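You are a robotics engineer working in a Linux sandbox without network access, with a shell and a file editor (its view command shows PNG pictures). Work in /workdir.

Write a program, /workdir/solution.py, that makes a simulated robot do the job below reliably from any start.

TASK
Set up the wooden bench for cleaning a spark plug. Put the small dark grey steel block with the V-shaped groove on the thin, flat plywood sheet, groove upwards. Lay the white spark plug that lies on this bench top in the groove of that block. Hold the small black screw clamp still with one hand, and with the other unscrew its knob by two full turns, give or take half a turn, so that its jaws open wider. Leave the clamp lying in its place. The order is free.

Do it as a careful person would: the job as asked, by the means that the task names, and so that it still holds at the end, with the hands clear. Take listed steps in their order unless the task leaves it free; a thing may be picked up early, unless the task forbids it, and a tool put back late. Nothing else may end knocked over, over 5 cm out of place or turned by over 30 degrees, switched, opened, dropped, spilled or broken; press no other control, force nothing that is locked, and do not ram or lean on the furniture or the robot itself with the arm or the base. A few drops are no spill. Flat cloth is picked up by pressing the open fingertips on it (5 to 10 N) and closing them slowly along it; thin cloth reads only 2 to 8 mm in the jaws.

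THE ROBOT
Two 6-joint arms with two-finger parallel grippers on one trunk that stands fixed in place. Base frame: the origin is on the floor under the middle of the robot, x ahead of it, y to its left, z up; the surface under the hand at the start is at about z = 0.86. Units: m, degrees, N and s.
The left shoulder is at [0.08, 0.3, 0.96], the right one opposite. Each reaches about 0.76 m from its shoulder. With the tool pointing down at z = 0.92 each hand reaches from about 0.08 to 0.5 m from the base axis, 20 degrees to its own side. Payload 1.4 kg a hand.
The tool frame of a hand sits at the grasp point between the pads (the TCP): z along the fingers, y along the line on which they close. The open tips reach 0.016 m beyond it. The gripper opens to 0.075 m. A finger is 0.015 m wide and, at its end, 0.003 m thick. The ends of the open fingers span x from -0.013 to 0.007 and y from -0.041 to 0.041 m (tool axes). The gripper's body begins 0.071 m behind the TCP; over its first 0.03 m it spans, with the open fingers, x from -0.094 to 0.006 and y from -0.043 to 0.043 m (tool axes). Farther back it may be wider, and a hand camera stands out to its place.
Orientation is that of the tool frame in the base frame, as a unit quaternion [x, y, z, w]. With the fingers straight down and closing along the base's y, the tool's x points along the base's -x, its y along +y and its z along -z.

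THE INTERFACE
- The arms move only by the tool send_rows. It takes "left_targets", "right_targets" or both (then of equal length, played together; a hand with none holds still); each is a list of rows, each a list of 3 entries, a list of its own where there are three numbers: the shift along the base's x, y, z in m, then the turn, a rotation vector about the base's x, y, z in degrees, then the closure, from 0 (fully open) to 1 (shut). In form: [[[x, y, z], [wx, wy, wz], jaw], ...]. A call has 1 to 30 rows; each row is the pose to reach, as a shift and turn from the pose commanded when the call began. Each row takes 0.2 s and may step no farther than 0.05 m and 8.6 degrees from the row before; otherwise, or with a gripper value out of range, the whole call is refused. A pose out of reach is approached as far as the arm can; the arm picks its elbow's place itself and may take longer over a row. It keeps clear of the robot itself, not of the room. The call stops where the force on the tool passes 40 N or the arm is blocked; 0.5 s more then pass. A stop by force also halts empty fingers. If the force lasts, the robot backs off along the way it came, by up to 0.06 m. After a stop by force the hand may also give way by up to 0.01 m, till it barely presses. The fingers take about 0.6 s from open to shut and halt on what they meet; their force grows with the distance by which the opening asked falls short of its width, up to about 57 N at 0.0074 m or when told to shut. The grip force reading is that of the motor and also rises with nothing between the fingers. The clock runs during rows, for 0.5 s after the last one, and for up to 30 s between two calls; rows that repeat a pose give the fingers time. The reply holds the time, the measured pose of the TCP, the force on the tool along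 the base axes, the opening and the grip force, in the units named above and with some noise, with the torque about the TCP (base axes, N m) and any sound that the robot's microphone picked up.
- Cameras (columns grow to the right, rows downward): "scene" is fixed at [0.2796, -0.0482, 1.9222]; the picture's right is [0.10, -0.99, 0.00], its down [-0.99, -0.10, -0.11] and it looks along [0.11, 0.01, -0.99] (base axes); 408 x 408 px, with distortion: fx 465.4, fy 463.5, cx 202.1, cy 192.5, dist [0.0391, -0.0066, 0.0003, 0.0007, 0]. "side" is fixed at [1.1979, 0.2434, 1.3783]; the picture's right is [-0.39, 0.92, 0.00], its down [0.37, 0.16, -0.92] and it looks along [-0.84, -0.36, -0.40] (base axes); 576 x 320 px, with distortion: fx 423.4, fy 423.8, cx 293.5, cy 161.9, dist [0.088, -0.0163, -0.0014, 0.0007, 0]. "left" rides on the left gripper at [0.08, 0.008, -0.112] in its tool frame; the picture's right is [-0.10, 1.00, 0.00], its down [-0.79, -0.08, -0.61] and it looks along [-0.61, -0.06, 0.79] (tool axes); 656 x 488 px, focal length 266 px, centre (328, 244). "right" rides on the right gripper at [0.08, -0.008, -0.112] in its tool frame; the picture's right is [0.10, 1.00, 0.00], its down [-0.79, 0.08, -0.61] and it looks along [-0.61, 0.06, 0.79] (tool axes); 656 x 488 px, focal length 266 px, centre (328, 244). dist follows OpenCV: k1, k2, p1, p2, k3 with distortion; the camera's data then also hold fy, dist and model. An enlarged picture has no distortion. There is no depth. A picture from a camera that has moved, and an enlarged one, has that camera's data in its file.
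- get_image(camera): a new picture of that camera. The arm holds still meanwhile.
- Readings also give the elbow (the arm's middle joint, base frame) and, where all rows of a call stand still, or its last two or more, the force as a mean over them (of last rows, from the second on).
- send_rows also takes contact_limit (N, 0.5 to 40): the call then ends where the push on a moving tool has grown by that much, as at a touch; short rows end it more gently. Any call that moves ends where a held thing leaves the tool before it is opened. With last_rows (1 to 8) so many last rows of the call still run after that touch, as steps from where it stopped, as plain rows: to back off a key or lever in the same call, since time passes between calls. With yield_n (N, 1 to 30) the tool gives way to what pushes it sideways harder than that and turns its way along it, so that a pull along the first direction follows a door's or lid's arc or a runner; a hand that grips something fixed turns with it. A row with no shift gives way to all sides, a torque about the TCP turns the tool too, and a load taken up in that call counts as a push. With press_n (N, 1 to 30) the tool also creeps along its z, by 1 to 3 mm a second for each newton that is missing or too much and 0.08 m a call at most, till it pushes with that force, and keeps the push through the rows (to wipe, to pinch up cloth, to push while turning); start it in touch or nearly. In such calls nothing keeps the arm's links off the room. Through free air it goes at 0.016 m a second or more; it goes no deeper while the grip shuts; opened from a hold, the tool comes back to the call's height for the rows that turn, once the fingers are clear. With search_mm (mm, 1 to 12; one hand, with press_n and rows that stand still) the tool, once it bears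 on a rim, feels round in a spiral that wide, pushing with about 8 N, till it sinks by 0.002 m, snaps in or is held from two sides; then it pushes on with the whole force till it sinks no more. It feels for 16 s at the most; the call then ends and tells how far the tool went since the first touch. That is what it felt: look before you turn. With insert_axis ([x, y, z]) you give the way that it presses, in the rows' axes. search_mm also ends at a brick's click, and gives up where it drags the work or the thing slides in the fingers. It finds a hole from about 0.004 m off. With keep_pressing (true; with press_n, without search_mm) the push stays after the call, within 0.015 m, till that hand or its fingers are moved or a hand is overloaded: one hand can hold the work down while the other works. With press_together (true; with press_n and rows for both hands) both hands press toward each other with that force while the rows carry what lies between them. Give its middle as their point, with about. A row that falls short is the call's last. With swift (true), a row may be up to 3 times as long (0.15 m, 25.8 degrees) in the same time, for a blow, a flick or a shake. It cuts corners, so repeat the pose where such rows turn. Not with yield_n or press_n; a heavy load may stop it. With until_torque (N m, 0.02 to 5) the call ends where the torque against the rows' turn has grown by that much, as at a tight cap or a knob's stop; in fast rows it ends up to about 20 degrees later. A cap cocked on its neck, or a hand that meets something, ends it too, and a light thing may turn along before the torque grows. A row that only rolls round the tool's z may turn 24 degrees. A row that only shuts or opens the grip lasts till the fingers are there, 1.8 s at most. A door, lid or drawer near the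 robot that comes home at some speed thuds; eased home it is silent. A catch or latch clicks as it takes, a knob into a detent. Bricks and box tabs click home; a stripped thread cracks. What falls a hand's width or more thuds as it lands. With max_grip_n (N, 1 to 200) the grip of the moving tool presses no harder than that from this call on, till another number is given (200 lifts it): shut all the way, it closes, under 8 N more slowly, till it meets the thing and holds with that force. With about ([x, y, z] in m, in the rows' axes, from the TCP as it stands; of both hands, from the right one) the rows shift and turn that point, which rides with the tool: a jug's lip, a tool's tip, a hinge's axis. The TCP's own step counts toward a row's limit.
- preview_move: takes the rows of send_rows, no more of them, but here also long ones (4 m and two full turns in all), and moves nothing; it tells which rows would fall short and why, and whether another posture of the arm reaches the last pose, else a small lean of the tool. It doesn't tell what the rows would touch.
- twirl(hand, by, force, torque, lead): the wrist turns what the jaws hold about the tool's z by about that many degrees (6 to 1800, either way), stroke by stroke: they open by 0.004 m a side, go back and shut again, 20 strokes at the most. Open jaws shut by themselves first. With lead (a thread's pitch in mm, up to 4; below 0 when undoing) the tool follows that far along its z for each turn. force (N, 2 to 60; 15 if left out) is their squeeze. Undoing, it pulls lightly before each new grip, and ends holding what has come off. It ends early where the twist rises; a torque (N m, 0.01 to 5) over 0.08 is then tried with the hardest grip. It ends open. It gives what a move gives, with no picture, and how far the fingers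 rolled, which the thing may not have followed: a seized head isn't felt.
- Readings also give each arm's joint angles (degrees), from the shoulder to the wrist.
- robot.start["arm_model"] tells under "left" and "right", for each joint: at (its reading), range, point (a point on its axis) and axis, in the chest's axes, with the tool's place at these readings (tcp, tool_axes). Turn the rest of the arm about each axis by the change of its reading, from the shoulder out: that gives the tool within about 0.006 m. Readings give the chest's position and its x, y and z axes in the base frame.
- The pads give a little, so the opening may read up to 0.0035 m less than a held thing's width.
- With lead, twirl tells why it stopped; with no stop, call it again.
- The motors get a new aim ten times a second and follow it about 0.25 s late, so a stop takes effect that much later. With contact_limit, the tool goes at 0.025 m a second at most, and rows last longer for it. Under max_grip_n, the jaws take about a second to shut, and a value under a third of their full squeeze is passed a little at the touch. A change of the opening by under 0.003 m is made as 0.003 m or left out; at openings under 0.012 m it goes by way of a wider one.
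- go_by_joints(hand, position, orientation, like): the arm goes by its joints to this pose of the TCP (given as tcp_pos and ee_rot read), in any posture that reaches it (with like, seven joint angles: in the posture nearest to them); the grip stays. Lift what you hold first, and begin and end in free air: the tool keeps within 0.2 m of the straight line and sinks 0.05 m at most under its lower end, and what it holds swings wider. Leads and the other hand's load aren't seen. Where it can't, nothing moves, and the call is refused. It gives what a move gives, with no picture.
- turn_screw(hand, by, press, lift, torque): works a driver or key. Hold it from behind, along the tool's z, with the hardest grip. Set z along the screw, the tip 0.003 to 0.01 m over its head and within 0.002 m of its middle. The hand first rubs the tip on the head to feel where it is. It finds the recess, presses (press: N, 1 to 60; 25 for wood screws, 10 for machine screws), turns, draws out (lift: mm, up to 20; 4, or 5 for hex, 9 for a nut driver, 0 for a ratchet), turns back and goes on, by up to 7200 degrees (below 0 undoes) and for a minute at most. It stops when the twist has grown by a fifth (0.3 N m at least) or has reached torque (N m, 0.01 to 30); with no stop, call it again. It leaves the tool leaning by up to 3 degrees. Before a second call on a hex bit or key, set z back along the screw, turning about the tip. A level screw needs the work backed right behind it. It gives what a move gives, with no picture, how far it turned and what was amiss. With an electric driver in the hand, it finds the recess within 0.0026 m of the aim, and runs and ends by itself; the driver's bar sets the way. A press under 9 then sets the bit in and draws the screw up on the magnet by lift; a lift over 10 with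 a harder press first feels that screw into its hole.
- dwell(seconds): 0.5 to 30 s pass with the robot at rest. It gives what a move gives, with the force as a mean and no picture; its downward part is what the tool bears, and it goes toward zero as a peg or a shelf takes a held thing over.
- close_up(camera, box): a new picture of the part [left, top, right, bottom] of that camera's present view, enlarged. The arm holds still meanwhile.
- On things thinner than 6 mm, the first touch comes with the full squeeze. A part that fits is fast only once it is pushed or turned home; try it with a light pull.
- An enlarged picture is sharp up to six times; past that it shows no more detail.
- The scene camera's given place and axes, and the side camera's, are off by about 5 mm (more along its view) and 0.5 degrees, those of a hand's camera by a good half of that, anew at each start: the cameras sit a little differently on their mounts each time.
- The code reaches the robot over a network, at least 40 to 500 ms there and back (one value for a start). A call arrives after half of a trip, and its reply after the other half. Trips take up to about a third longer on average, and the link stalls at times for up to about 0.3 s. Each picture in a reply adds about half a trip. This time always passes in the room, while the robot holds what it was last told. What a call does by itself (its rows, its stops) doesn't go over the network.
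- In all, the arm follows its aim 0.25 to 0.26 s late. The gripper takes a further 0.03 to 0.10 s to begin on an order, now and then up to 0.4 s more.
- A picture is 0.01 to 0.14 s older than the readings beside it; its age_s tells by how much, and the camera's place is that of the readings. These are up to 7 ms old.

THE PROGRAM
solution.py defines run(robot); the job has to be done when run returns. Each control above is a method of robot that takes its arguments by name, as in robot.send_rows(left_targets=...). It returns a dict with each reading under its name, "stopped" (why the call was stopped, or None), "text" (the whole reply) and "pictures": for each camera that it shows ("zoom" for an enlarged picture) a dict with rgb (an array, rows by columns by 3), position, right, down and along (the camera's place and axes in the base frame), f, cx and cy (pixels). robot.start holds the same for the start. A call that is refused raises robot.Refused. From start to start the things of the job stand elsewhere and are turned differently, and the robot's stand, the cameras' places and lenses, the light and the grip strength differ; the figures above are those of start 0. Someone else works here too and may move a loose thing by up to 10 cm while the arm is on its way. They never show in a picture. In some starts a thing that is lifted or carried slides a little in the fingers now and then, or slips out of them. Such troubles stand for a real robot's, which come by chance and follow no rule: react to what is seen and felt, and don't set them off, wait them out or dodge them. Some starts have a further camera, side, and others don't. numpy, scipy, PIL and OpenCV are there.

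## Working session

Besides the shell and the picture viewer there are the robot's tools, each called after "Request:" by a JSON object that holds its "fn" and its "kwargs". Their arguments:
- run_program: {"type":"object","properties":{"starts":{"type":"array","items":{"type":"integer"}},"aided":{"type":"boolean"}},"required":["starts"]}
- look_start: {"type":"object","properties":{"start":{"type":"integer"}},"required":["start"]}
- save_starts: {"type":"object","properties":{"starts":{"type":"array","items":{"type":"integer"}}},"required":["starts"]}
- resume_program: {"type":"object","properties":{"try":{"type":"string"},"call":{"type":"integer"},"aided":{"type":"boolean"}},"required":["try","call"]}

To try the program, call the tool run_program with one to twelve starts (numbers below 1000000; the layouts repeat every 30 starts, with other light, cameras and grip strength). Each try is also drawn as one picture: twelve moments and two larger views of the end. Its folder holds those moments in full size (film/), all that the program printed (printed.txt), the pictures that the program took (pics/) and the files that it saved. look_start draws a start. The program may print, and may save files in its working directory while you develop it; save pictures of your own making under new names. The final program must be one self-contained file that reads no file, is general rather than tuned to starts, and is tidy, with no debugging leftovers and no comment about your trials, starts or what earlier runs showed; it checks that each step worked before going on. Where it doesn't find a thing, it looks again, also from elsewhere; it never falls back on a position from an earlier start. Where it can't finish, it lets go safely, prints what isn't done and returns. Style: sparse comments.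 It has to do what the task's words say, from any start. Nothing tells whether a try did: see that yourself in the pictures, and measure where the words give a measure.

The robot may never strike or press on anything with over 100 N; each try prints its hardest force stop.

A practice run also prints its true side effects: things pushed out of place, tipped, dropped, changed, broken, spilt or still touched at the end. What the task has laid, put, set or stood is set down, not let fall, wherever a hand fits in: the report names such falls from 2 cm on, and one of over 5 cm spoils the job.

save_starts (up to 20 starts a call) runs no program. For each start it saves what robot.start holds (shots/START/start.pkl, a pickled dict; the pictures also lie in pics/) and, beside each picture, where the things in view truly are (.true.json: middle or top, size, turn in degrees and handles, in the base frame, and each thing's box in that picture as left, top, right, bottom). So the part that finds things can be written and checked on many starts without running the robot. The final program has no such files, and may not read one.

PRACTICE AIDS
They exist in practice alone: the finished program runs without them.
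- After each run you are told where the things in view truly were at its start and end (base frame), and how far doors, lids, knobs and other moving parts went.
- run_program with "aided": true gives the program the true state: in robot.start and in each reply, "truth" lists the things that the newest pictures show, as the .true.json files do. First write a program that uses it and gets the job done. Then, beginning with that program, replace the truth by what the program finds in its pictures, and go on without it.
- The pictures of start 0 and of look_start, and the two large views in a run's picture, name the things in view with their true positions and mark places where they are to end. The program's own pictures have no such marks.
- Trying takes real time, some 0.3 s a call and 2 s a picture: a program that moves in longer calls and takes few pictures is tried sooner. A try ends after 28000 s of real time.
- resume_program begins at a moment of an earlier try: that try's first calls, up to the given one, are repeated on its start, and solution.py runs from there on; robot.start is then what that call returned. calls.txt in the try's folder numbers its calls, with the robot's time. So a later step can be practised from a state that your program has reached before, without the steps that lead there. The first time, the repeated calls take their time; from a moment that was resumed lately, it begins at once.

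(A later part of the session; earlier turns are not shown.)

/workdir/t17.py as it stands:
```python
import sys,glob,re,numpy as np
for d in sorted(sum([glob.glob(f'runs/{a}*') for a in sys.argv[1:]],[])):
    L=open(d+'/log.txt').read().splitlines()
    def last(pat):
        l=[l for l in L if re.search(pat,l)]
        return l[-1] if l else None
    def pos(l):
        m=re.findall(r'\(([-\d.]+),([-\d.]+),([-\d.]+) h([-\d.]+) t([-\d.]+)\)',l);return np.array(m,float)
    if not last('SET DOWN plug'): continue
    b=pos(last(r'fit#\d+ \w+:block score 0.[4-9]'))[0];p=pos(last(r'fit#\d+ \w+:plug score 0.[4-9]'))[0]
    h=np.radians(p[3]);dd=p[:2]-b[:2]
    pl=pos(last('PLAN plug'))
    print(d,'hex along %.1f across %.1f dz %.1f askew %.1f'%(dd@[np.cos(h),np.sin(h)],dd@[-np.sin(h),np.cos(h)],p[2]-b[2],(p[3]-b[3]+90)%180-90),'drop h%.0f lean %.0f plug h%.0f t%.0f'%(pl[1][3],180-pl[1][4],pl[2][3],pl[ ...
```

Request:
{"fn": "run_program", "kwargs": {"starts": [44,46,47,48,49,50,51,52,53,54,55,57]}}

```text
start 44: the program ran to its end; ended at 443 s after 207 calls; force stops 0; side effects: none; picture: runs/019_start44/film.png
truly, at the start (base frame, m): vee block middle [0.43, -0.023, 0.873], turned 159.0 degrees; plywood backing board middle [0.569, -0.25, 0.863], turned 77.0 degrees; spark plug middle [0.471, 0.095, 0.869], turned -5.0 degrees; small screw clamp middle [0.599, 0.095, 0.944], turned 180.0 degrees; small screw clamp knob middle [0.528, 0.122, 0.944], turned to 0.0 degrees (shut -2880.0, open 3360.0); small screw clamp screw middle [0.585, 0.122, 0.944], slid to -0.0 (shut -0.024, open 0.028); drivers drawer middle [0.585, -0.41, 0.728], slid to 0.0 (shut 0.0, open 0.35); salt block middle [0.6, 0.109, 0.897], turned -90.0 degrees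; bits drawer middle [0.585, 0.1, 0.728], slid to 0.0 (shut 0.0, open 0.35); middle batten screw middle [0.715, 0.22, 0.904], slid to 0.0 (shut 0.0, open 0.02); right batten screw middle [0.715, 0.15, 0.884], slid to 0.02 (shut 0.0, open 0.02); spliced cable piece middle [0.75, -0.33, 0.864], turned -87.0 degrees; steel parts dish middle [0.715, 0.47, 0.876], turned -90.0 degrees; pack H release button middle [0.732, -0.137, 0.881], slid to -0.0 (shut 0.0, open 0.003); spliced cable piece middle [0.79, -0.33, 0.864], turned -87.0 degrees; trimmer spares drawer middle [0.585, 0.61, 0.728], slid to 0.0 (shut 0.0, open 0.35)
truly, at the end (base frame, m): vee block middle [0.542, -0.302, 0.879], turned 87.0 degrees; plywood backing board middle [0.569, -0.25, 0.863], turned 77.0 degrees; spark plug middle [0.548, -0.301, 0.895], turned 4.0 degrees; small screw clamp middle [0.6, 0.096, 0.944], turned 178.0 degrees; small screw clamp knob middle [0.524, 0.125, 0.944], turned to -717.3 degrees (shut -2880.0, open 3360.0)
truly, parts that move: small screw clamp knob turns from -2880 (shut) to 3360 (open) degrees: 0 at the start, -717.3 to 0.1 on the way, -717.3 at the end; small screw clamp screw slides from -24 (shut) to 28 (open) mm: -0 at the start, -6 to -0 on the way, -6 at the end; drivers drawer slides from 0 (shut) to 350 (open) mm: 0 at the start, 0 to 0 on the way, 0 at the end; bits drawer slides from 0 (shut) to 350 (open) mm: 0 at the start, 0 to 0 on the way, 0 at the end; middle batten screw slides from 0 (shut) to 20 (open) mm: 0 at the start, 0 to 0 on the way, 0 at the end; right batten screw slides from 0 (shut) to 20 (open) mm: 20 at the start, 20 to 20 on the way, 20 at the end; pack H release button slides from 0 (shut) to 3 (open) mm: -0 at the start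, -0 to -0 on the way, -0 at the end; trimmer spares drawer slides from 0 (shut) to 350 (open) mm: 0 at the start, 0 to 0 on the way, 0 at the end
The bench is set up.

start 46: the program ran to its end; ended at 707 s after 334 calls; force stops 0; side effects: none; picture: runs/019_start46/film.png
truly, at the start (base frame, m): vee block middle [0.517, 0.097, 0.873], turned 72.0 degrees; plywood backing board middle [0.585, -0.227, 0.863], turned -148.0 degrees; spark plug middle [0.482, 0.312, 0.869], turned 149.0 degrees; small screw clamp middle [0.649, 0.095, 0.944], turned 180.0 degrees; small screw clamp knob middle [0.578, 0.122, 0.944], turned to 0.0 degrees (shut -2880.0, open 3360.0); small screw clamp screw middle [0.635, 0.122, 0.944], slid to -0.0 (shut -0.024, open 0.028); drivers drawer middle [0.635, -0.41, 0.728], slid to 0.0 (shut 0.0, open 0.35); salt block middle [0.65, 0.109, 0.897], turned -90.0 degrees; bits drawer middle [0.635, 0.1, 0.728], slid to 0.0 (shut 0.0, open 0.35); left batten screw middle [0.765, 0.29, 0.904], slid to 0.0 (shut 0.0, open 0.02); middle batten screw middle [0.765, 0.22, 0.904], slid to 0.0 (shut 0.0, open 0.02); right batten screw middle [0.765, 0.15, 0.884], slid to 0.02 (shut 0.0, open 0.02); spliced cable piece middle [0.8, -0.33, 0.864], turned -87.0 degrees; steel parts dish middle [0.765, 0.47, 0.876], turned -90.0 degrees; pack H release button middle [0.782, -0.137, 0.881], slid to -0.0 (shut 0.0, open 0.003); trimmer spares drawer middle [0.635, 0.61, 0.728], slid to 0.0 (shut 0.0, open 0.35)
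truly, at the end (base frame, m): vee block middle [0.523, -0.237, 0.879], turned -38.0 degrees; plywood backing board middle [0.585, -0.227, 0.863], turned -148.0 degrees; spark plug middle [0.522, -0.237, 0.894], turned -128.0 degrees; small screw clamp middle [0.65, 0.096, 0.944], turned 178.0 degrees; small screw clamp knob middle [0.574, 0.125, 0.944], turned to -709.0 degrees (shut -2880.0, open 3360.0)
truly, parts that move: small screw clamp knob turns from -2880 (shut) to 3360 (open) degrees: 0 at the start, -709 to 0 on the way, -709 at the end; small screw clamp screw slides from -24 (shut) to 28 (open) mm: -0 at the start, -5.9 to -0 on the way, -5.9 at the end; drivers drawer slides from 0 (shut) to 350 (open) mm: 0 at the start, 0 to 0 on the way, 0 at the end; bits drawer slides from 0 (shut) to 350 (open) mm: 0 at the start, 0 to 0 on the way, 0 at the end; left batten screw slides from 0 (shut) to 20 (open) mm: 0 at the start, 0 to 0 on the way, 0 at the end; middle batten screw slides from 0 (shut) to 20 (open) mm: 0 at the start, 0 to 0 on the way, 0 at the end; right batten screw slides from 0 (shut) to 20 (open) mm: 20 at the start, 20 to 20 on the way, 20 at the end; pack H release button slides from 0 (shut) to 3 (open) mm: -0 at the start, -0 to -0 on the way, -0 at the end
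Trouble: the left arm was stopped: stopped in row 7 (left hand): the held thing left the tool; the commanded pose is now the measured one.
Trouble: the left arm was stopped: stopped in row 13 (left hand): the held thing left the tool; the commanded pose is now the measured one.
Trouble: the right arm was stopped: stopped in row 7 (right hand): the held thing left the tool; the commanded pose is now the measured one.
Trouble: the right arm was stopped: stopped in row 16 (right hand): the held thing left the tool; the commanded pose is now the measured one.
Trouble: the right arm was stopped: stopped in row 6 (right hand): the held thing left the tool; the commanded pose is now the measured one.
The bench is set up.

start 47: the program ran to its end; ended at 527 s after 233 calls; force stops 0; side effects: none; picture: runs/019_start47/film.png
truly, at the start (base frame, m): vee block middle [0.419, 0.078, 0.873], turned -38.0 degrees; plywood backing board middle [0.56, -0.208, 0.863], turned 87.0 degrees; spark plug middle [0.52, 0.135, 0.869], turned 169.0 degrees; small screw clamp middle [0.599, 0.045, 0.944], turned 180.0 degrees; small screw clamp knob middle [0.528, 0.072, 0.944], turned to 0.0 degrees (shut -2880.0, open 3360.0); drivers drawer middle [0.585, -0.46, 0.728], slid to 0.0 (shut 0.0, open 0.35); small screw clamp screw middle [0.585, 0.072, 0.944], slid to -0.0 (shut -0.024, open 0.028); salt block middle [0.6, 0.059, 0.897], turned -90.0 degrees; left batten screw middle [0.715, 0.24, 0.904], slid to 0.0 (shut 0.0, open 0.02); steel parts dish middle [0.715, 0.42, 0.876], turned -90.0 degrees; middle batten screw middle [0.715, 0.17, 0.904], slid to 0.0 (shut 0.0, open 0.02); bits drawer middle [0.585, 0.05, 0.728], slid to 0.0 (shut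 0.0, open 0.35); pack H release button middle [0.732, -0.187, 0.881], slid to -0.0 (shut 0.0, open 0.003); trimmer spares drawer middle [0.585, 0.56, 0.728], slid to 0.0 (shut 0.0, open 0.35); spliced cable piece middle [0.75, -0.38, 0.864], turned -87.0 degrees; right batten screw middle [0.715, 0.1, 0.884], slid to 0.02 (shut 0.0, open 0.02)
truly, at the end (base frame, m): vee block middle [0.499, -0.106, 0.879], turned -103.0 degrees; plywood backing board middle [0.56, -0.208, 0.863], turned 87.0 degrees; spark plug middle [0.5, -0.107, 0.894], turned 167.0 degrees; small screw clamp middle [0.599, 0.045, 0.944], turned 179.0 degrees; small screw clamp knob middle [0.523, 0.074, 0.944], turned to -699.4 degrees (shut -2880.0, open 3360.0)
truly, parts that move: small screw clamp knob turns from -2880 (shut) to 3360 (open) degrees: 0 at the start, -699.4 to 0 on the way, -699.4 at the end; drivers drawer slides from 0 (shut) to 350 (open) mm: 0 at the start, 0 to 0 on the way, 0 at the end; small screw clamp screw slides from -24 (shut) to 28 (open) mm: -0 at the start, -5.8 to -0 on the way, -5.8 at the end; left batten screw slides from 0 (shut) to 20 (open) mm: 0 at the start, 0 to 0 on the way, 0 at the end; middle batten screw slides from 0 (shut) to 20 (open) mm: 0 at the start, 0 to 0 on the way, 0 at the end; bits drawer slides from 0 (shut) to 350 (open) mm: 0 at the start, 0 to 0 on the way, 0 at the end; pack H release button slides from 0 (shut) to 3 (open) mm: -0 at the start, -0 to -0 on the way, -0 at the end; trimmer spares drawer slides from 0 (shut) to 350 (open) mm: 0 at the start, 0 to 0 on the way, 0 at the end
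Trouble: the right arm was stopped: stopped in row 8 (right hand): the held thing left the tool; the commanded pose is now the measured one.
The bench is set up.

start 48: the program ran to its end; ended at 494 s after 230 calls; force stops 0; side effects: none; picture: runs/019_start48/film.png
truly, at the start (base frame, m): vee block middle [0.435, 0.074, 0.873], turned -108.0 degrees; plywood backing board middle [0.525, -0.252, 0.863], turned 106.0 degrees; spark plug middle [0.47, 0.202, 0.869], turned 162.0 degrees; small screw clamp middle [0.599, 0.045, 0.944], turned 180.0 degrees; small screw clamp knob middle [0.528, 0.072, 0.944], turned to 0.0 degrees (shut -2880.0, open 3360.0); drivers drawer middle [0.585, -0.46, 0.728], slid to 0.0 (shut 0.0, open 0.35); small screw clamp screw middle [0.585, 0.072, 0.944], slid to -0.0 (shut -0.024, open 0.028); salt block middle [0.6, 0.059, 0.897], turned -90.0 degrees; left batten screw middle [0.715, 0.24, 0.904], slid to 0.0 (shut 0.0, open 0.02); steel parts dish middle [0.715, 0.42, 0.876], turned -90.0 degrees; middle batten screw middle [0.715, 0.17, 0.904], slid to 0.0 (shut 0.0, open 0.02); bits drawer middle [0.585, 0.05, 0.728], slid to 0.0 (shut 0.0, open 0.35); pack H release button middle [0.732, -0.187, 0.881], slid to -0.0 (shut 0.0, open 0.003); trimmer spares drawer middle [0.585, 0.56, 0.728], slid to 0.0 (shut 0.0, open 0.35); spliced cable piece middle [0.75, -0.38, 0.864], turned -87.0 degrees; right batten screw middle [0.715, 0.1, 0.884], slid to 0.02 (shut 0.0, open 0.02)
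truly, at the end (base frame, m): vee block middle [0.443, -0.173, 0.879], turned -144.0 degrees; plywood backing board middle [0.525, -0.252, 0.863], turned 106.0 degrees; spark plug middle [0.442, -0.171, 0.895], turned 126.0 degrees; small screw clamp middle [0.602, 0.045, 0.944], turned 178.0 degrees; small screw clamp knob middle [0.526, 0.075, 0.944], turned to -711.7 degrees (shut -2880.0, open 3360.0)
truly, parts that move: small screw clamp knob turns from -2880 (shut) to 3360 (open) degrees: 0 at the start, -711.7 to 0.1 on the way, -711.7 at the end; drivers drawer slides from 0 (shut) to 350 (open) mm: 0 at the start, 0 to 0 on the way, 0 at the end; small screw clamp screw slides from -24 (shut) to 28 (open) mm: -0 at the start, -5.9 to -0 on the way, -5.9 at the end; left batten screw slides from 0 (shut) to 20 (open) mm: 0 at the start, 0 to 0 on the way, 0 at the end; middle batten screw slides from 0 (shut) to 20 (open) mm: 0 at the start, 0 to 0 on the way, 0 at the end; bits drawer slides from 0 (shut) to 350 (open) mm: 0 at the start, 0 to 0 on the way, 0 at the end; pack H release button slides from 0 (shut) to 3 (open) mm: -0 at the start, -0 to -0 on the way, -0 at the end; trimmer spares drawer slides from 0 (shut) to 350 (open) mm: 0 at the start, 0 to 0 on the way, 0 at the end
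Trouble: the left arm was stopped: stopped in row 9 (left hand): the held thing left the tool; the commanded pose is now the measured one.
The bench is set up.

start 49: the program ran to its end; ended at 537 s after 235 calls; force stops 0; side effects: none; picture: runs/019_start49/film.png
truly, at the start (base frame, m): vee block middle [0.425, 0.054, 0.873], turned -115.0 degrees; plywood backing board middle [0.563, -0.18, 0.863], turned 5.0 degrees; spark plug middle [0.521, 0.278, 0.869], turned 106.0 degrees; small screw clamp middle [0.599, 0.045, 0.944], turned 180.0 degrees; small screw clamp knob middle [0.528, 0.072, 0.944], turned to 0.0 degrees (shut -2880.0, open 3360.0); drivers drawer middle [0.585, -0.46, 0.728], slid to 0.0 (shut 0.0, open 0.35); small screw clamp screw middle [0.585, 0.072, 0.944], slid to -0.0 (shut -0.024, open 0.028); salt block middle [0.6, 0.059, 0.897], turned -90.0 degrees; left batten screw middle [0.715, 0.24, 0.904], slid to 0.0 (shut 0.0, open 0.02); steel parts dish middle [0.715, 0.42, 0.876], turned -90.0 degrees; middle batten screw middle [0.715, 0.17, 0.904], slid to 0.0 (shut 0.0, open 0.02); pack H release button middle [0.732, -0.187, 0.881], slid to -0.0 (shut 0.0, open 0.003); bits drawer middle [0.585, 0.05, 0.728], slid to 0.0 (shut 0.0, open 0.35); trimmer spares drawer middle [0.585, 0.56, 0.728], slid to 0.0 (shut 0.0, open 0.35); spliced cable piece middle [0.75, -0.38, 0.864], turned -87.0 degrees; right batten screw middle [0.715, 0.1, 0.884], slid to 0.02 (shut 0.0, open 0.02)
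truly, at the end (base frame, m): vee block middle [0.462, -0.131, 0.879], turned -145.0 degrees; plywood backing board middle [0.563, -0.18, 0.863], turned 5.0 degrees; spark plug middle [0.463, -0.131, 0.894], turned 125.0 degrees; small screw clamp middle [0.598, 0.042, 0.944], turned 177.0 degrees; small screw clamp knob middle [0.522, 0.073, 0.944], turned to -725.4 degrees (shut -2880.0, open 3360.0)
truly, parts that move: small screw clamp knob turns from -2880 (shut) to 3360 (open) degrees: 0 at the start, -725.5 to 0.1 on the way, -725.4 at the end; drivers drawer slides from 0 (shut) to 350 (open) mm: 0 at the start, 0 to 0 on the way, 0 at the end; small screw clamp screw slides from -24 (shut) to 28 (open) mm: -0 at the start, -6 to -0 on the way, -6 at the end; left batten screw slides from 0 (shut) to 20 (open) mm: 0 at the start, 0 to 0 on the way, 0 at the end; middle batten screw slides from 0 (shut) to 20 (open) mm: 0 at the start, 0 to 0 on the way, 0 at the end; pack H release button slides from 0 (shut) to 3 (open) mm: -0 at the start, -0 to -0 on the way, -0 at the end; bits drawer slides from 0 (shut) to 350 (open) mm: 0 at the start, 0 to 0 on the way, 0 at the end; trimmer spares drawer slides from 0 (shut) to 350 (open) mm: 0 at the start, 0 to 0 on the way, 0 at the end
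Trouble: the block is not where it was.
The bench is set up.

start 50: the program ran to its end; ended at 561 s after 252 calls; force stops 0; side effects: none; picture: runs/019_start50/film.png
truly, at the start (base frame, m): vee block middle [0.428, -0.024, 0.873], turned 116.0 degrees; plywood backing board middle [0.52, -0.305, 0.863], turned 51.0 degrees; spark plug middle [0.484, 0.123, 0.869], turned 8.0 degrees; small screw clamp middle [0.599, -0.005, 0.944], turned 180.0 degrees; small screw clamp knob middle [0.528, 0.022, 0.944], turned to 0.0 degrees (shut -2880.0, open 3360.0); drivers drawer middle [0.585, -0.51, 0.728], slid to 0.0 (shut 0.0, open 0.35); trimmer spares drawer middle [0.585, 0.51, 0.728], slid to 0.0 (shut 0.0, open 0.35); steel parts dish middle [0.715, 0.37, 0.876], turned -90.0 degrees; left batten screw middle [0.715, 0.19, 0.904], slid to 0.0 (shut 0.0, open 0.02); pack H release button middle [0.732, -0.237, 0.881], slid to -0.0 (shut 0.0, open 0.003); small screw clamp screw middle [0.585, 0.022, 0.944], slid to -0.0 (shut -0.024, open 0.028); salt block middle [0.6, 0.009, 0.897], turned -90.0 degrees; middle batten screw middle [0.715, 0.12, 0.904], slid to 0.0 (shut 0.0, open 0.02); spliced cable piece middle [0.75, -0.43, 0.864], turned -87.0 degrees; drill battery pack middle [0.78, -0.245, 0.885], turned -10.0 degrees; bits drawer middle [0.585, 0.0, 0.728], slid to 0.0 (shut 0.0, open 0.35)
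truly, at the end (base frame, m): vee block middle [0.493, -0.357, 0.879], turned 82.0 degrees; plywood backing board middle [0.52, -0.305, 0.863], turned 51.0 degrees; spark plug middle [0.502, -0.359, 0.894], turned -8.0 degrees; small screw clamp middle [0.601, -0.004, 0.944], turned 179.0 degrees; small screw clamp knob middle [0.524, 0.025, 0.944], turned to -717.3 degrees (shut -2880.0, open 3360.0)
truly, parts that move: small screw clamp knob turns from -2880 (shut) to 3360 (open) degrees: 0 at the start, -718 to 0 on the way, -717.3 at the end; drivers drawer slides from 0 (shut) to 350 (open) mm: 0 at the start, 0 to 0 on the way, 0 at the end; trimmer spares drawer slides from 0 (shut) to 350 (open) mm: 0 at the start, 0 to 0 on the way, 0 at the end; left batten screw slides from 0 (shut) to 20 (open) mm: 0 at the start, 0 to 0 on the way, 0 at the end; pack H release button slides from 0 (shut) to 3 (open) mm: -0 at the start, -0 to -0 on the way, -0 at the end; small screw clamp screw slides from -24 (shut) to 28 (open) mm: -0 at the start, -6 to -0 on the way, -6 at the end; middle batten screw slides from 0 (shut) to 20 (open) mm: 0 at the start, 0 to 0 on the way, 0 at the end; bits drawer slides from 0 (shut) to 350 (open) mm: 0 at the start, 0 to 0 on the way, 0 at the end
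Trouble: the block is not where it was.
The bench is set up.

start 51: the program ran to its end; ended at 701 s after 301 calls; force stops 0; side effects: none; picture: runs/019_start51/film.png
truly, at the start (base frame, m): vee block middle [0.512, 0.018, 0.873], turned 40.0 degrees; plywood backing board middle [0.505, -0.176, 0.863], turned 83.0 degrees; spark plug middle [0.462, 0.105, 0.869], turned -73.0 degrees; small screw clamp middle [0.599, 0.095, 0.944], turned 180.0 degrees; small screw clamp knob middle [0.528, 0.122, 0.944], turned to 0.0 degrees (shut -2880.0, open 3360.0); small screw clamp screw middle [0.585, 0.122, 0.944], slid to -0.0 (shut -0.024, open 0.028); drivers drawer middle [0.585, -0.41, 0.728], slid to 0.0 (shut 0.0, open 0.35); salt block middle [0.6, 0.109, 0.897], turned -90.0 degrees; bits drawer middle [0.585, 0.1, 0.728], slid to 0.0 (shut 0.0, open 0.35); left batten screw middle [0.715, 0.29, 0.904], slid to 0.0 (shut 0.0, open 0.02); middle batten screw middle [0.715, 0.22, 0.904], slid to 0.0 (shut 0.0, open 0.02); right batten screw middle [0.715, 0.15, 0.884], slid to 0.02 (shut 0.0, open 0.02); spliced cable piece middle [0.75, -0.33, 0.864], turned -87.0 degrees; steel parts dish middle [0.715, 0.47, 0.876], turned -90.0 degrees; pack H release button middle [0.732, -0.137, 0.881], slid to -0.0 (shut 0.0, open 0.003); spliced cable piece middle [0.79, -0.33, 0.864], turned -87.0 degrees
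truly, at the end (base frame, m): vee block middle [0.605, 0.02, 0.873], turned 41.0 degrees; plywood backing board middle [0.505, -0.176, 0.863], turned 83.0 degrees; spark plug middle [0.462, 0.105, 0.869], turned -73.0 degrees; small screw clamp middle [0.602, 0.095, 0.944], turned 178.0 degrees; small screw clamp knob middle [0.526, 0.125, 0.944], turned to -742.1 degrees (shut -2880.0, open 3360.0)
truly, parts that move: small screw clamp knob turns from -2880 (shut) to 3360 (open) degrees: 0 at the start, -742.1 to 0 on the way, -742.1 at the end; small screw clamp screw slides from -24 (shut) to 28 (open) mm: -0 at the start, -6.2 to -0 on the way, -6.2 at the end; drivers drawer slides from 0 (shut) to 350 (open) mm: 0 at the start, 0 to 0 on the way, 0 at the end; bits drawer slides from 0 (shut) to 350 (open) mm: 0 at the start, 0 to 0 on the way, 0 at the end; left batten screw slides from 0 (shut) to 20 (open) mm: 0 at the start, 0 to 0 on the way, 0 at the end; middle batten screw slides from 0 (shut) to 20 (open) mm: 0 at the start, 0 to 0 on the way, 0 at the end; right batten screw slides from 0 (shut) to 20 (open) mm: 20 at the start, 20 to 20 on the way, 20 at the end; pack H release button slides from 0 (shut) to 3 (open) mm: -0 at the start, -0 to -0 on the way, -0 at the end
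Trouble: the block is not where it was.
Trouble: no hand can bring the block to its place.
Trouble: no hand can bring the block to its place.
Trouble: no hand can bring the block to its place.
Trouble: no hand can bring the block to its place.
Trouble: no hand can bring the block to its place.
Trouble: no hand can bring the block to its place.
Trouble: no hand can bring the block to its place.
Trouble: no hand can bring the block to its place.
Trouble: no hand can bring the block to its place.
Trouble: no hand can bring the block to its place.
Trouble: no hand can bring the block to its place.
Trouble: no hand can bring the block to its place.
Trouble: no hand can bring the block to its place.
Trouble: no hand can bring the block to its place.
Trouble: no hand can bring the block to its place.
Not done: the block does not stand on the sheet; the plug does not lie in the groove.

start 52: the program ran to its end; ended at 498 s after 235 calls; force stops 0; side effects: none; picture: runs/019_start52/film.png
truly, at the start (base frame, m): vee block middle [0.467, 0.095, 0.873], turned -154.0 degrees; plywood backing board middle [0.546, -0.199, 0.863], turned -5.0 degrees; spark plug middle [0.458, 0.275, 0.869], turned 16.0 degrees; small screw clamp middle [0.599, 0.045, 0.944], turned 180.0 degrees; small screw clamp knob middle [0.528, 0.072, 0.944], turned to 0.0 degrees (shut -2880.0, open 3360.0); drivers drawer middle [0.585, -0.46, 0.728], slid to 0.0 (shut 0.0, open 0.35); small screw clamp screw middle [0.585, 0.072, 0.944], slid to -0.0 (shut -0.024, open 0.028); salt block middle [0.6, 0.059, 0.897], turned -90.0 degrees; left batten screw middle [0.715, 0.24, 0.904], slid to 0.0 (shut 0.0, open 0.02); steel parts dish middle [0.715, 0.42, 0.876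], turned -90.0 degrees; middle batten screw middle [0.715, 0.17, 0.904], slid to 0.0 (shut 0.0, open 0.02); pack H release button middle [0.732, -0.187, 0.881], slid to -0.0 (shut 0.0, open 0.003); bits drawer middle [0.585, 0.05, 0.728], slid to 0.0 (shut 0.0, open 0.35); spliced cable piece middle [0.75, -0.38, 0.864], turned -87.0 degrees; trimmer spares drawer middle [0.585, 0.56, 0.728], slid to 0.0 (shut 0.0, open 0.35); right batten screw middle [0.715, 0.1, 0.884], slid to 0.02 (shut 0.0, open 0.02)
truly, at the end (base frame, m): vee block middle [0.455, -0.133, 0.879], turned -134.0 degrees; plywood backing board middle [0.546, -0.199, 0.863], turned -5.0 degrees; spark plug middle [0.458, -0.134, 0.894], turned -44.0 degrees; small screw clamp middle [0.601, 0.046, 0.944], turned 178.0 degrees; small screw clamp knob middle [0.525, 0.075, 0.944], turned to -713.1 degrees (shut -2880.0, open 3360.0)
truly, parts that move: small screw clamp knob turns from -2880 (shut) to 3360 (open) degrees: 0 at the start, -713.1 to 0 on the way, -713.1 at the end; drivers drawer slides from 0 (shut) to 350 (open) mm: 0 at the start, 0 to 0 on the way, 0 at the end; small screw clamp screw slides from -24 (shut) to 28 (open) mm: -0 at the start, -5.9 to -0 on the way, -5.9 at the end; left batten screw slides from 0 (shut) to 20 (open) mm: 0 at the start, 0 to 0 on the way, 0 at the end; middle batten screw slides from 0 (shut) to 20 (open) mm: 0 at the start, 0 to 0 on the way, 0 at the end; pack H release button slides from 0 (shut) to 3 (open) mm: -0 at the start, -0 to -0 on the way, -0 at the end; bits drawer slides from 0 (shut) to 350 (open) mm: 0 at the start, 0 to 0 on the way, 0 at the end; trimmer spares drawer slides from 0 (shut) to 350 (open) mm: 0 at the start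, 0 to 0 on the way, 0 at the end
Trouble: the clamp is not where it was.
The bench is set up.

start 53: the program ran to its end; ended at 514 s after 237 calls; force stops 3, the hardest at 40 N; side effects: none; picture: runs/019_start53/film.png
truly, at the start (base frame, m): vee block middle [0.543, -0.086, 0.873], turned 123.0 degrees; plywood backing board middle [0.537, -0.301, 0.863], turned -53.0 degrees; spark plug middle [0.44, 0.084, 0.869], turned -119.0 degrees; small screw clamp middle [0.599, 0.045, 0.944], turned 180.0 degrees; small screw clamp knob middle [0.528, 0.072, 0.944], turned to 0.0 degrees (shut -2880.0, open 3360.0); drivers drawer middle [0.585, -0.46, 0.728], slid to 0.0 (shut 0.0, open 0.35); small screw clamp screw middle [0.585, 0.072, 0.944], slid to -0.0 (shut -0.024, open 0.028); salt block middle [0.6, 0.059, 0.897], turned -90.0 degrees; steel parts dish middle [0.715, 0.42, 0.876], turned -90.0 degrees; middle batten screw middle [0.715, 0.17, 0.904], slid to 0.0 (shut 0.0, open 0.02); pack H release button middle [0.732, -0.187, 0.881], slid to -0.0 (shut 0.0, open 0.003); bits drawer middle [0.585, 0.05, 0.728], slid to 0.0 (shut 0.0, open 0.35); trimmer spares drawer middle [0.585, 0.56, 0.728], slid to 0.0 (shut 0.0, open 0.35); spliced cable piece middle [0.75, -0.38, 0.864], turned -87.0 degrees; right batten screw middle [0.715, 0.1, 0.884], slid to 0.02 (shut 0.0, open 0.02); heat gun trigger middle [0.75, -0.19, 0.992], slid to -0.0 (shut 0.0, open 0.007)
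truly, at the end (base frame, m): vee block middle [0.538, -0.27, 0.879], turned 97.0 degrees; plywood backing board middle [0.537, -0.301, 0.863], turned -53.0 degrees; spark plug middle [0.54, -0.271, 0.894], turned -173.0 degrees; small screw clamp middle [0.6, 0.045, 0.944], turned 179.0 degrees; small screw clamp knob middle [0.524, 0.074, 0.944], turned to -711.4 degrees (shut -2880.0, open 3360.0)
truly, parts that move: small screw clamp knob turns from -2880 (shut) to 3360 (open) degrees: 0 at the start, -711.4 to 0.1 on the way, -711.4 at the end; drivers drawer slides from 0 (shut) to 350 (open) mm: 0 at the start, 0 to 0 on the way, 0 at the end; small screw clamp screw slides from -24 (shut) to 28 (open) mm: -0 at the start, -5.9 to -0 on the way, -5.9 at the end; middle batten screw slides from 0 (shut) to 20 (open) mm: 0 at the start, 0 to 0 on the way, 0 at the end; pack H release button slides from 0 (shut) to 3 (open) mm: -0 at the start, -0 to -0 on the way, -0 at the end; bits drawer slides from 0 (shut) to 350 (open) mm: 0 at the start, 0 to 0 on the way, 0 at the end; trimmer spares drawer slides from 0 (shut) to 350 (open) mm: 0 at the start, 0 to 0 on the way, 0 at the end; right batten screw slides from 0 (shut) to 20 (open) mm: 20 at the start, 20 to 20 on the way, 20 at the end
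Trouble: the block is not where it was.
Trouble: the block is not where it was.
The bench is set up.

start 54: the program ran to its end; ended at 483 s after 224 calls; force stops 0; side effects: none; picture: runs/019_start54/film.png
truly, at the start (base frame, m): vee block middle [0.417, 0.146, 0.873], turned 169.0 degrees; plywood backing board middle [0.545, -0.191, 0.863], turned 107.0 degrees; spark plug middle [0.533, 0.223, 0.869], turned -169.0 degrees; small screw clamp middle [0.599, 0.095, 0.944], turned 180.0 degrees; small screw clamp knob middle [0.528, 0.122, 0.944], turned to 0.0 degrees (shut -2880.0, open 3360.0); small screw clamp screw middle [0.585, 0.122, 0.944], slid to -0.0 (shut -0.024, open 0.028); drivers drawer middle [0.585, -0.41, 0.728], slid to 0.0 (shut 0.0, open 0.35); salt block middle [0.6, 0.109, 0.897], turned -90.0 degrees; left batten screw middle [0.715, 0.29, 0.904], slid to 0.0 (shut 0.0, open 0.02); bits drawer middle [0.585, 0.1, 0.728], slid to 0.0 (shut 0.0, open 0.35); middle batten screw middle [0.715, 0.22, 0.904], slid to 0.0 (shut 0.0, open 0.02); right batten screw middle [0.715, 0.15, 0.884], slid to 0.02 (shut 0.0, open 0.02); spliced cable piece middle [0.75, -0.33, 0.864], turned -87.0 degrees; steel parts dish middle [0.715, 0.47, 0.876], turned -90.0 degrees; pack H release button middle [0.732, -0.137, 0.881], slid to -0.0 (shut 0.0, open 0.003); spliced cable piece middle [0.79, -0.33, 0.864], turned -87.0 degrees
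truly, at the end (base frame, m): vee block middle [0.509, -0.139, 0.879], turned 57.0 degrees; plywood backing board middle [0.545, -0.191, 0.863], turned 107.0 degrees; spark plug middle [0.509, -0.139, 0.894], turned 148.0 degrees; small screw clamp middle [0.6, 0.096, 0.944], turned 179.0 degrees; small screw clamp knob middle [0.524, 0.124, 0.944], turned to -730.4 degrees (shut -2880.0, open 3360.0)
truly, parts that move: small screw clamp knob turns from -2880 (shut) to 3360 (open) degrees: 0 at the start, -730.4 to 0 on the way, -730.4 at the end; small screw clamp screw slides from -24 (shut) to 28 (open) mm: -0 at the start, -6.1 to -0 on the way, -6.1 at the end; drivers drawer slides from 0 (shut) to 350 (open) mm: 0 at the start, 0 to 0 on the way, 0 at the end; left batten screw slides from 0 (shut) to 20 (open) mm: 0 at the start, 0 to 0 on the way, 0 at the end; bits drawer slides from 0 (shut) to 350 (open) mm: 0 at the start, 0 to 0 on the way, 0 at the end; middle batten screw slides from 0 (shut) to 20 (open) mm: 0 at the start, 0 to 0 on the way, 0 at the end; right batten screw slides from 0 (shut) to 20 (open) mm: 20 at the start, 20 to 20 on the way, 20 at the end; pack H release button slides from 0 (shut) to 3 (open) mm: -0 at the start, -0 to -0 on the way, -0 at the end
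The bench is set up.

start 55: the program ran to its end; ended at 500 s after 210 calls; force stops 0; side effects: none; picture: runs/019_start55/film.png
truly, at the start (base frame, m): vee block middle [0.427, 0.114, 0.873], turned -169.0 degrees; plywood backing board middle [0.539, -0.278, 0.863], turned 105.0 degrees; spark plug middle [0.487, 0.229, 0.869], turned -164.0 degrees; small screw clamp middle [0.599, 0.045, 0.944], turned 180.0 degrees; small screw clamp knob middle [0.528, 0.072, 0.944], turned to 0.0 degrees (shut -2880.0, open 3360.0); drivers drawer middle [0.585, -0.46, 0.728], slid to 0.0 (shut 0.0, open 0.35); small screw clamp screw middle [0.585, 0.072, 0.944], slid to -0.0 (shut -0.024, open 0.028); salt block middle [0.6, 0.059, 0.897], turned -90.0 degrees; left batten screw middle [0.715, 0.24, 0.904], slid to 0.0 (shut 0.0, open 0.02); steel parts dish middle [0.715, 0.42, 0.876], turned -90.0 degrees; middle batten screw middle [0.715, 0.17, 0.904], slid to 0.0 (shut 0.0, open 0.02); bits drawer middle [0.585, 0.05, 0.728], slid to 0.0 (shut 0.0, open 0.35); spliced cable piece middle [0.75, -0.38, 0.864], turned -87.0 degrees; trimmer spares drawer middle [0.585, 0.56, 0.728], slid to 0.0 (shut 0.0, open 0.35); heat gun trigger middle [0.75, -0.19, 0.992], slid to -0.0 (shut 0.0, open 0.007); drill battery pack middle [0.78, -0.195, 0.885], turned -10.0 degrees
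truly, at the end (base frame, m): vee block middle [0.458, -0.189, 0.879], turned 76.0 degrees; plywood backing board middle [0.539, -0.278, 0.863], turned 105.0 degrees; spark plug middle [0.457, -0.189, 0.895], turned 166.0 degrees; small screw clamp middle [0.602, 0.045, 0.944], turned 178.0 degrees; small screw clamp knob middle [0.527, 0.075, 0.944], turned to -723.5 degrees (shut -2880.0, open 3360.0)
truly, parts that move: small screw clamp knob turns from -2880 (shut) to 3360 (open) degrees: 0 at the start, -723.5 to 0 on the way, -723.5 at the end; drivers drawer slides from 0 (shut) to 350 (open) mm: 0 at the start, 0 to 0 on the way, 0 at the end; small screw clamp screw slides from -24 (shut) to 28 (open) mm: -0 at the start, -6 to -0 on the way, -6 at the end; left batten screw slides from 0 (shut) to 20 (open) mm: 0 at the start, 0 to 0 on the way, 0 at the end; middle batten screw slides from 0 (shut) to 20 (open) mm: 0 at the start, 0 to 0 on the way, 0 at the end; bits drawer slides from 0 (shut) to 350 (open) mm: 0 at the start, 0 to 0 on the way, 0 at the end; trimmer spares drawer slides from 0 (shut) to 350 (open) mm: 0 at the start, 0 to 0 on the way, 0 at the end; heat gun trigger slides from 0 (shut) to 7 (open) mm: -0 at the start, -0 to -0 on the way, -0 at the end
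The bench is set up.

start 57: the program ran to its end; ended at 669 s after 313 calls; force stops 1, the hardest at 54 N; side effects: backing board was pushed out of place; picture: runs/019_start57/film.png
truly, at the start (base frame, m): vee block middle [0.421, 0.027, 0.873], turned 178.0 degrees; plywood backing board middle [0.502, -0.243, 0.863], turned 90.0 degrees; spark plug middle [0.44, 0.354, 0.869], turned 70.0 degrees; small screw clamp middle [0.599, 0.095, 0.944], turned 180.0 degrees; small screw clamp knob middle [0.528, 0.122, 0.944], turned to 0.0 degrees (shut -2880.0, open 3360.0); small screw clamp screw middle [0.585, 0.122, 0.944], slid to -0.0 (shut -0.024, open 0.028); drivers drawer middle [0.585, -0.41, 0.728], slid to 0.0 (shut 0.0, open 0.35); salt block middle [0.6, 0.109, 0.897], turned -90.0 degrees; bits drawer middle [0.585, 0.1, 0.728], slid to 0.0 (shut 0.0, open 0.35); left batten screw middle [0.715, 0.29, 0.904], slid to 0.0 (shut 0.0, open 0.02); middle batten screw middle [0.715, 0.22, 0.904], slid to 0.0 (shut 0.0, open 0.02); right batten screw middle [0.715, 0.15, 0.884], slid to 0.02 (shut 0.0, open 0.02); spliced cable piece middle [0.75, -0.33, 0.864], turned -87.0 degrees; steel parts dish middle [0.715, 0.47, 0.876], turned -90.0 degrees; pack H release button middle [0.732, -0.137, 0.881], slid to -0.0 (shut 0.0, open 0.003); spliced cable piece middle [0.79, -0.33, 0.864], turned -87.0 degrees
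truly, at the end (base frame, m): vee block middle [0.527, -0.363, 0.879], turned 82.0 degrees; plywood backing board middle [0.508, -0.345, 0.863], turned 93.0 degrees; spark plug middle [0.531, -0.364, 0.894], turned -8.0 degrees; small screw clamp middle [0.6, 0.096, 0.944], turned 178.0 degrees; small screw clamp knob middle [0.524, 0.125, 0.944], turned to -703.4 degrees (shut -2880.0, open 3360.0)
truly, parts that move: small screw clamp knob turns from -2880 (shut) to 3360 (open) degrees: 0 at the start, -703.4 to 0.1 on the way, -703.4 at the end; small screw clamp screw slides from -24 (shut) to 28 (open) mm: -0 at the start, -5.9 to -0 on the way, -5.9 at the end; drivers drawer slides from 0 (shut) to 350 (open) mm: 0 at the start, 0 to 0 on the way, 0 at the end; bits drawer slides from 0 (shut) to 350 (open) mm: 0 at the start, 0 to 0 on the way, 0 at the end; left batten screw slides from 0 (shut) to 20 (open) mm: 0 at the start, 0 to 0 on the way, 0 at the end; middle batten screw slides from 0 (shut) to 20 (open) mm: 0 at the start, 0 to 0 on the way, 0 at the end; right batten screw slides from 0 (shut) to 20 (open) mm: 20 at the start, 20 to 20 on the way, 20 at the end; pack H release button slides from 0 (shut) to 3 (open) mm: -0 at the start, -0 to -0 on the way, -0 at the end
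Trouble: the right arm was stopped: stopped in row 1 (right hand): the force on the tool passed its limit at 54 N (the readings are from after the stop); the commanded pose is now the measured one.
Trouble: the plug is not where it was.
Trouble: the left arm was stopped: stopped in row 9 (left hand): the held thing left the tool; the commanded pose is now the measured one.
The bench is set up.
```

```bash
cd /workdir; cp -r src src_019; python t17.py 019 | cut -c6-; grep -B22 -A8 -m1 STOPPED runs/019_start57/log.txt | cut -c1-200
```

```text
019_start44 hex along -0.8 across 1.3 dz 28.4 askew 6.8 drop h178 lean 30 plug h-2 t15  [ 1.64  0.1  -1.43] [0.15 0.15 0.01] width 0.019
019_start46 hex along -6.8 across -0.9 dz 28.2 askew 0.1 drop h-128 lean 15 plug h-128 t0  [ 2.6  -0.1  -0.89] [0.17 0.41 0.01] width 0.0199
019_start47 hex along -9.0 across 1.1 dz 28.6 askew -0.3 drop h167 lean 45 plug h167 t0  [ 0.8  -0.07  0.21] [ 2.74 12.07  0.73] width 0.02
019_start48 hex along -5.9 across -0.1 dz 28.2 askew -0.1 drop h-54 lean 15 plug h126 t15  [-2.21  0.03  3.9 ] [-0.67 -4.09 -0.1 ] width 0.0174
019_start49 hex along -7.7 across -0.9 dz 28.7 askew 0.2 drop h125 lean 45 plug h125 t0  [ 0.67 -0.03 -0.17] [1.31 6.86 0.48] width 0.02
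019_start50 hex along 2.1 across -1.9 dz 28.4 askew 2.3 drop h172 lean 45 plug h-8 t0  [-1.07 -0.12 -2.58] [-0.52 -0.86  0.12] width 0.0201
019_start52 hex along -4.2 across 0.2 dz 28.9 askew 0.4 drop h135 lean 45 plug h-45 t0  [-0.11  0.03 -0.06] [ 0.09 -0.63  0.14] width 0.0198
019_start53 hex along -8.8 across 1.4 dz 28.1 askew -0.9 drop h-174 lean 30 plug h-173 t0  [ 0.82 -0.12 -3.64] [-0.44 -0.22  0.49] width 0.0198
019_start54 hex along -7.1 across 1.1 dz 28.6 askew 0.3 drop h147 lean 45 plug h147 t0  [ 3.04 -0.17  0.46] [ 0.75 14.73  0.25] width 0.02
019_start55 hex along -6.4 across 1.2 dz 28.8 askew 0.1 drop h178 lean 47 plug h164 t15  [1.28 0.07 0.47] [-0.08 -0.41 -0.07] width 0.0198
019_start57 hex along -3.4 across -0.7 dz 28.6 askew 1.5 drop h173 lean 15 plug h-7 t0  [-1.64  0.02 -1.86] [-0.37 -0.28  0.27] width 0.02
[142 t319] fit#23 left:block score 0.48 [0.48] [1.] step [-2.7  2.1  3.5] [-0.6 -0.3 -0. ] at (419.2,22.8,860.5 h88.2 t0.7) 0.1s
[144 t325]   cand plug 0.20(349.5,137.5,869.0 h90.0 t0.0) 0.16(551.5,163.0,869.0 h-75.0 t0.0) 0.22(372.0,-88.5,869.0 h-90.0 t0.0)
[145 t325]   cand plug 0.59(432.0,349.0,869.0 h67.5 t0.0) 0.22(439.5,379.0,869.0 h-97.5 t0.0) 0.20(430.5,331.5,869.0 h75.0 t0.0)
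[146 t325]   cand plug 0.20(348.0,-297.0,869.0 h-82.5 t0.0) 0.08(355.5,-391.5,869.0 h97.5 t0.0) 0.25(349.5,-265.5,869.0 h90.0 t0.0)
[147 t325] fit#24 scene:plug score 0.60 [0.6] [1.] step [-0.1 -0.6  0.4] [-0.  -1.4 -2. ] at (432.4,348.4,869.0 h70.0 t0.0) 0.2s
[147 t325] find plug scene True (432.4,348.3,869.0 h69.9 t0.0) 2.7s
[149 t332] fit#25 left:plug score 0.59 [0.59] [1.] step [-0.9 -2.7 -0.1] [ 0.3 -0.2 -0. ] at (431.3,347.5,866.5 h69.8 t0.3) 0.2s
[150 t336] PLAN block right cost 3.5 w0.022 pick (417.8,23.9,883.1 h-91.4 t165.0) drop (478.7,-184.6,889.3 h130.2 t165.1) goal (480.5,-186.6,866.1 h-49.8 t0.1) final True
[152 t346] fit#26 right:block score 0.54 [0.54] [1.] step [ 1.9 -1.   1.7] [-0.  -0.4  0.3] at (417.4,28.7,858.2 h88.1 t0.1) 0.1s
[152 t346] PLAN block right cost 3.5 w0.022 pick (417.3,24.2,883.0 h-91.5 t165.1) drop (478.0,-184.2,889.3 h130.2 t165.1) goal (479.7,-186.3,866.1 h-49.8 t0.1) final True
[154 t352] fit#27 right:block score 0.54 [0.54] [1.] step [ 1.7 -2.  -0.1] [0.1 0.1 0. ] at (415.9,25.5,858.3 h88.4 t0.2) 0.1s
[156 t356] fit#28 right:block score 0.56 [0.56] [1.] step [1.1 0.9 0.6] [-0.2  0.1 -0. ] at (415.9,27.4,860.2 h88.5 t0.1) 0.1s
[158 t360] settle right 1 calls, before [-2.41  0.88 -3.26] left [ 0.28 -0.66 -0.16] [-0.04  0.21 -0.19] sag [ 0.11  0.04  0.04 -0.04 -0.09  0.1 ]
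[159 t361] jaws right 0 (30,) -> 21.8 grip 26.9 F [-4.9, -4.7, 0.2] tool (416.1,24.3,879.5 h-91.4 t165.2)
[163 t374] fit#29 right:block score 0.26 [0.33] [0.71] step [  0.9 -13.   -0.7] [3.7 0.  0.5] at (472.4,-172.9,873.8 h-49.5 t4.9) 0.1s
[164 t374] fit#30 scene:sheet score 0.29 [0.29] [0.82] step [ 0.1  0.  -0.1] [0. 0. 0.] at (498.5,-245.0,860.0 h90.2 t0.1) 0.2s
[165 t374] fit#31 side:sheet score 0.30 [0.31] [0.79] step [-30.8 -28.2  -6.1] [ 0.9 -1.  -0.1] at (522.5,-265.1,888.4 h91.2 t0.8) 0.2s
[166 t374] fit#32 right:sheet score 0.17 [0.17] [0.73] step [0.5 1.2 0.5] [-0.2 -0.1  0.1] at (499.8,-245.5,860.6 h90.1 t0.1) 0.2s
[166 t374] FAILED the sheet is not where it was
[168 t385] SET DOWN block (417.0,26.5,859.9 h88.4 t0.2) in hand [-0.53  0.   -3.48] [ 0.   -0.13  0.  ] width 0.0216
[172 t392] settle right 3 calls, before [ -1.22   2.79 -11.1 ] left [-0.72  2.02 -8.78] [0.05 0.67 0.23] sag [ 0.17  0.02  0.77 -1.15 -0.05 -0.09]
[174 t396] settle right 1 calls, before [ -0.9    2.54 -19.69] left [ -1.01   2.04 -18.68] [-0.44  1.33  0.22] sag [ 0.17  0.02  0.77 -1.15 -0.05 -0.09]
[175 t397] STOPPED stopped in row 1 (right hand): the force on the tool passed its limit at 54 N (the readings are from after the stop); the commanded pose is now the measured one
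[175 t397] FAILED the right arm was stopped: stopped in row 1 (right hand): the force on the tool passed its limit at 54 N (the readings are from after the stop); the commanded pose is now the measure
[179 t407] fit#33 scene:sheet score 0.34 [0.34] [1.] step [-1.   0.1  0.3] [-0.  -1.6 -2.4] at (499.5,-244.6,859.7 h93.1 t0.0) 0.2s
[181 t412] fit#34 right:sheet score 0.28 [0.28] [0.74] step [-3.8 -1.4  2.9] [ 0.2  0.9 -0.9] at (501.5,-248.4,857.8 h91.3 t0.6) 0.2s
[183 t417]   cand sheet 0.55(503.5,-348.0,860.0 h94.5 t0.0) 0.32(451.0,-351.5,860.0 h94.5 t0.0) 0.32(500.0,-47.0,860.0 h90.0 t0.0)
[184 t417]   cand sheet 0.30(650.5,339.0,860.0 h90.0 t0.0) 0.30(650.5,300.5,860.0 h90.0 t0.0) 0.28(437.0,349.5,860.0 h91.5 t0.0)
[185 t417] fit#35 scene:sheet score 0.77 [0.77] [1.] step [-1.6 -0.4  1.9] [-0.2  0.6  1.1] at (505.5,-348.5,858.6 h93.2 t0.3) 0.2s
[185 t417] find sheet scene True (505.7,-349.7,860.0 h93.2 t0.1) 0.7s
[186 t417]   cand block 0.42(420.5,25.0,860.0 h90.0 t0.0) 0.21(366.5,176.0,860.0 h90.0 t0.0) 0.18(366.5,82.5,860.0 h90.0 t0.0)
```

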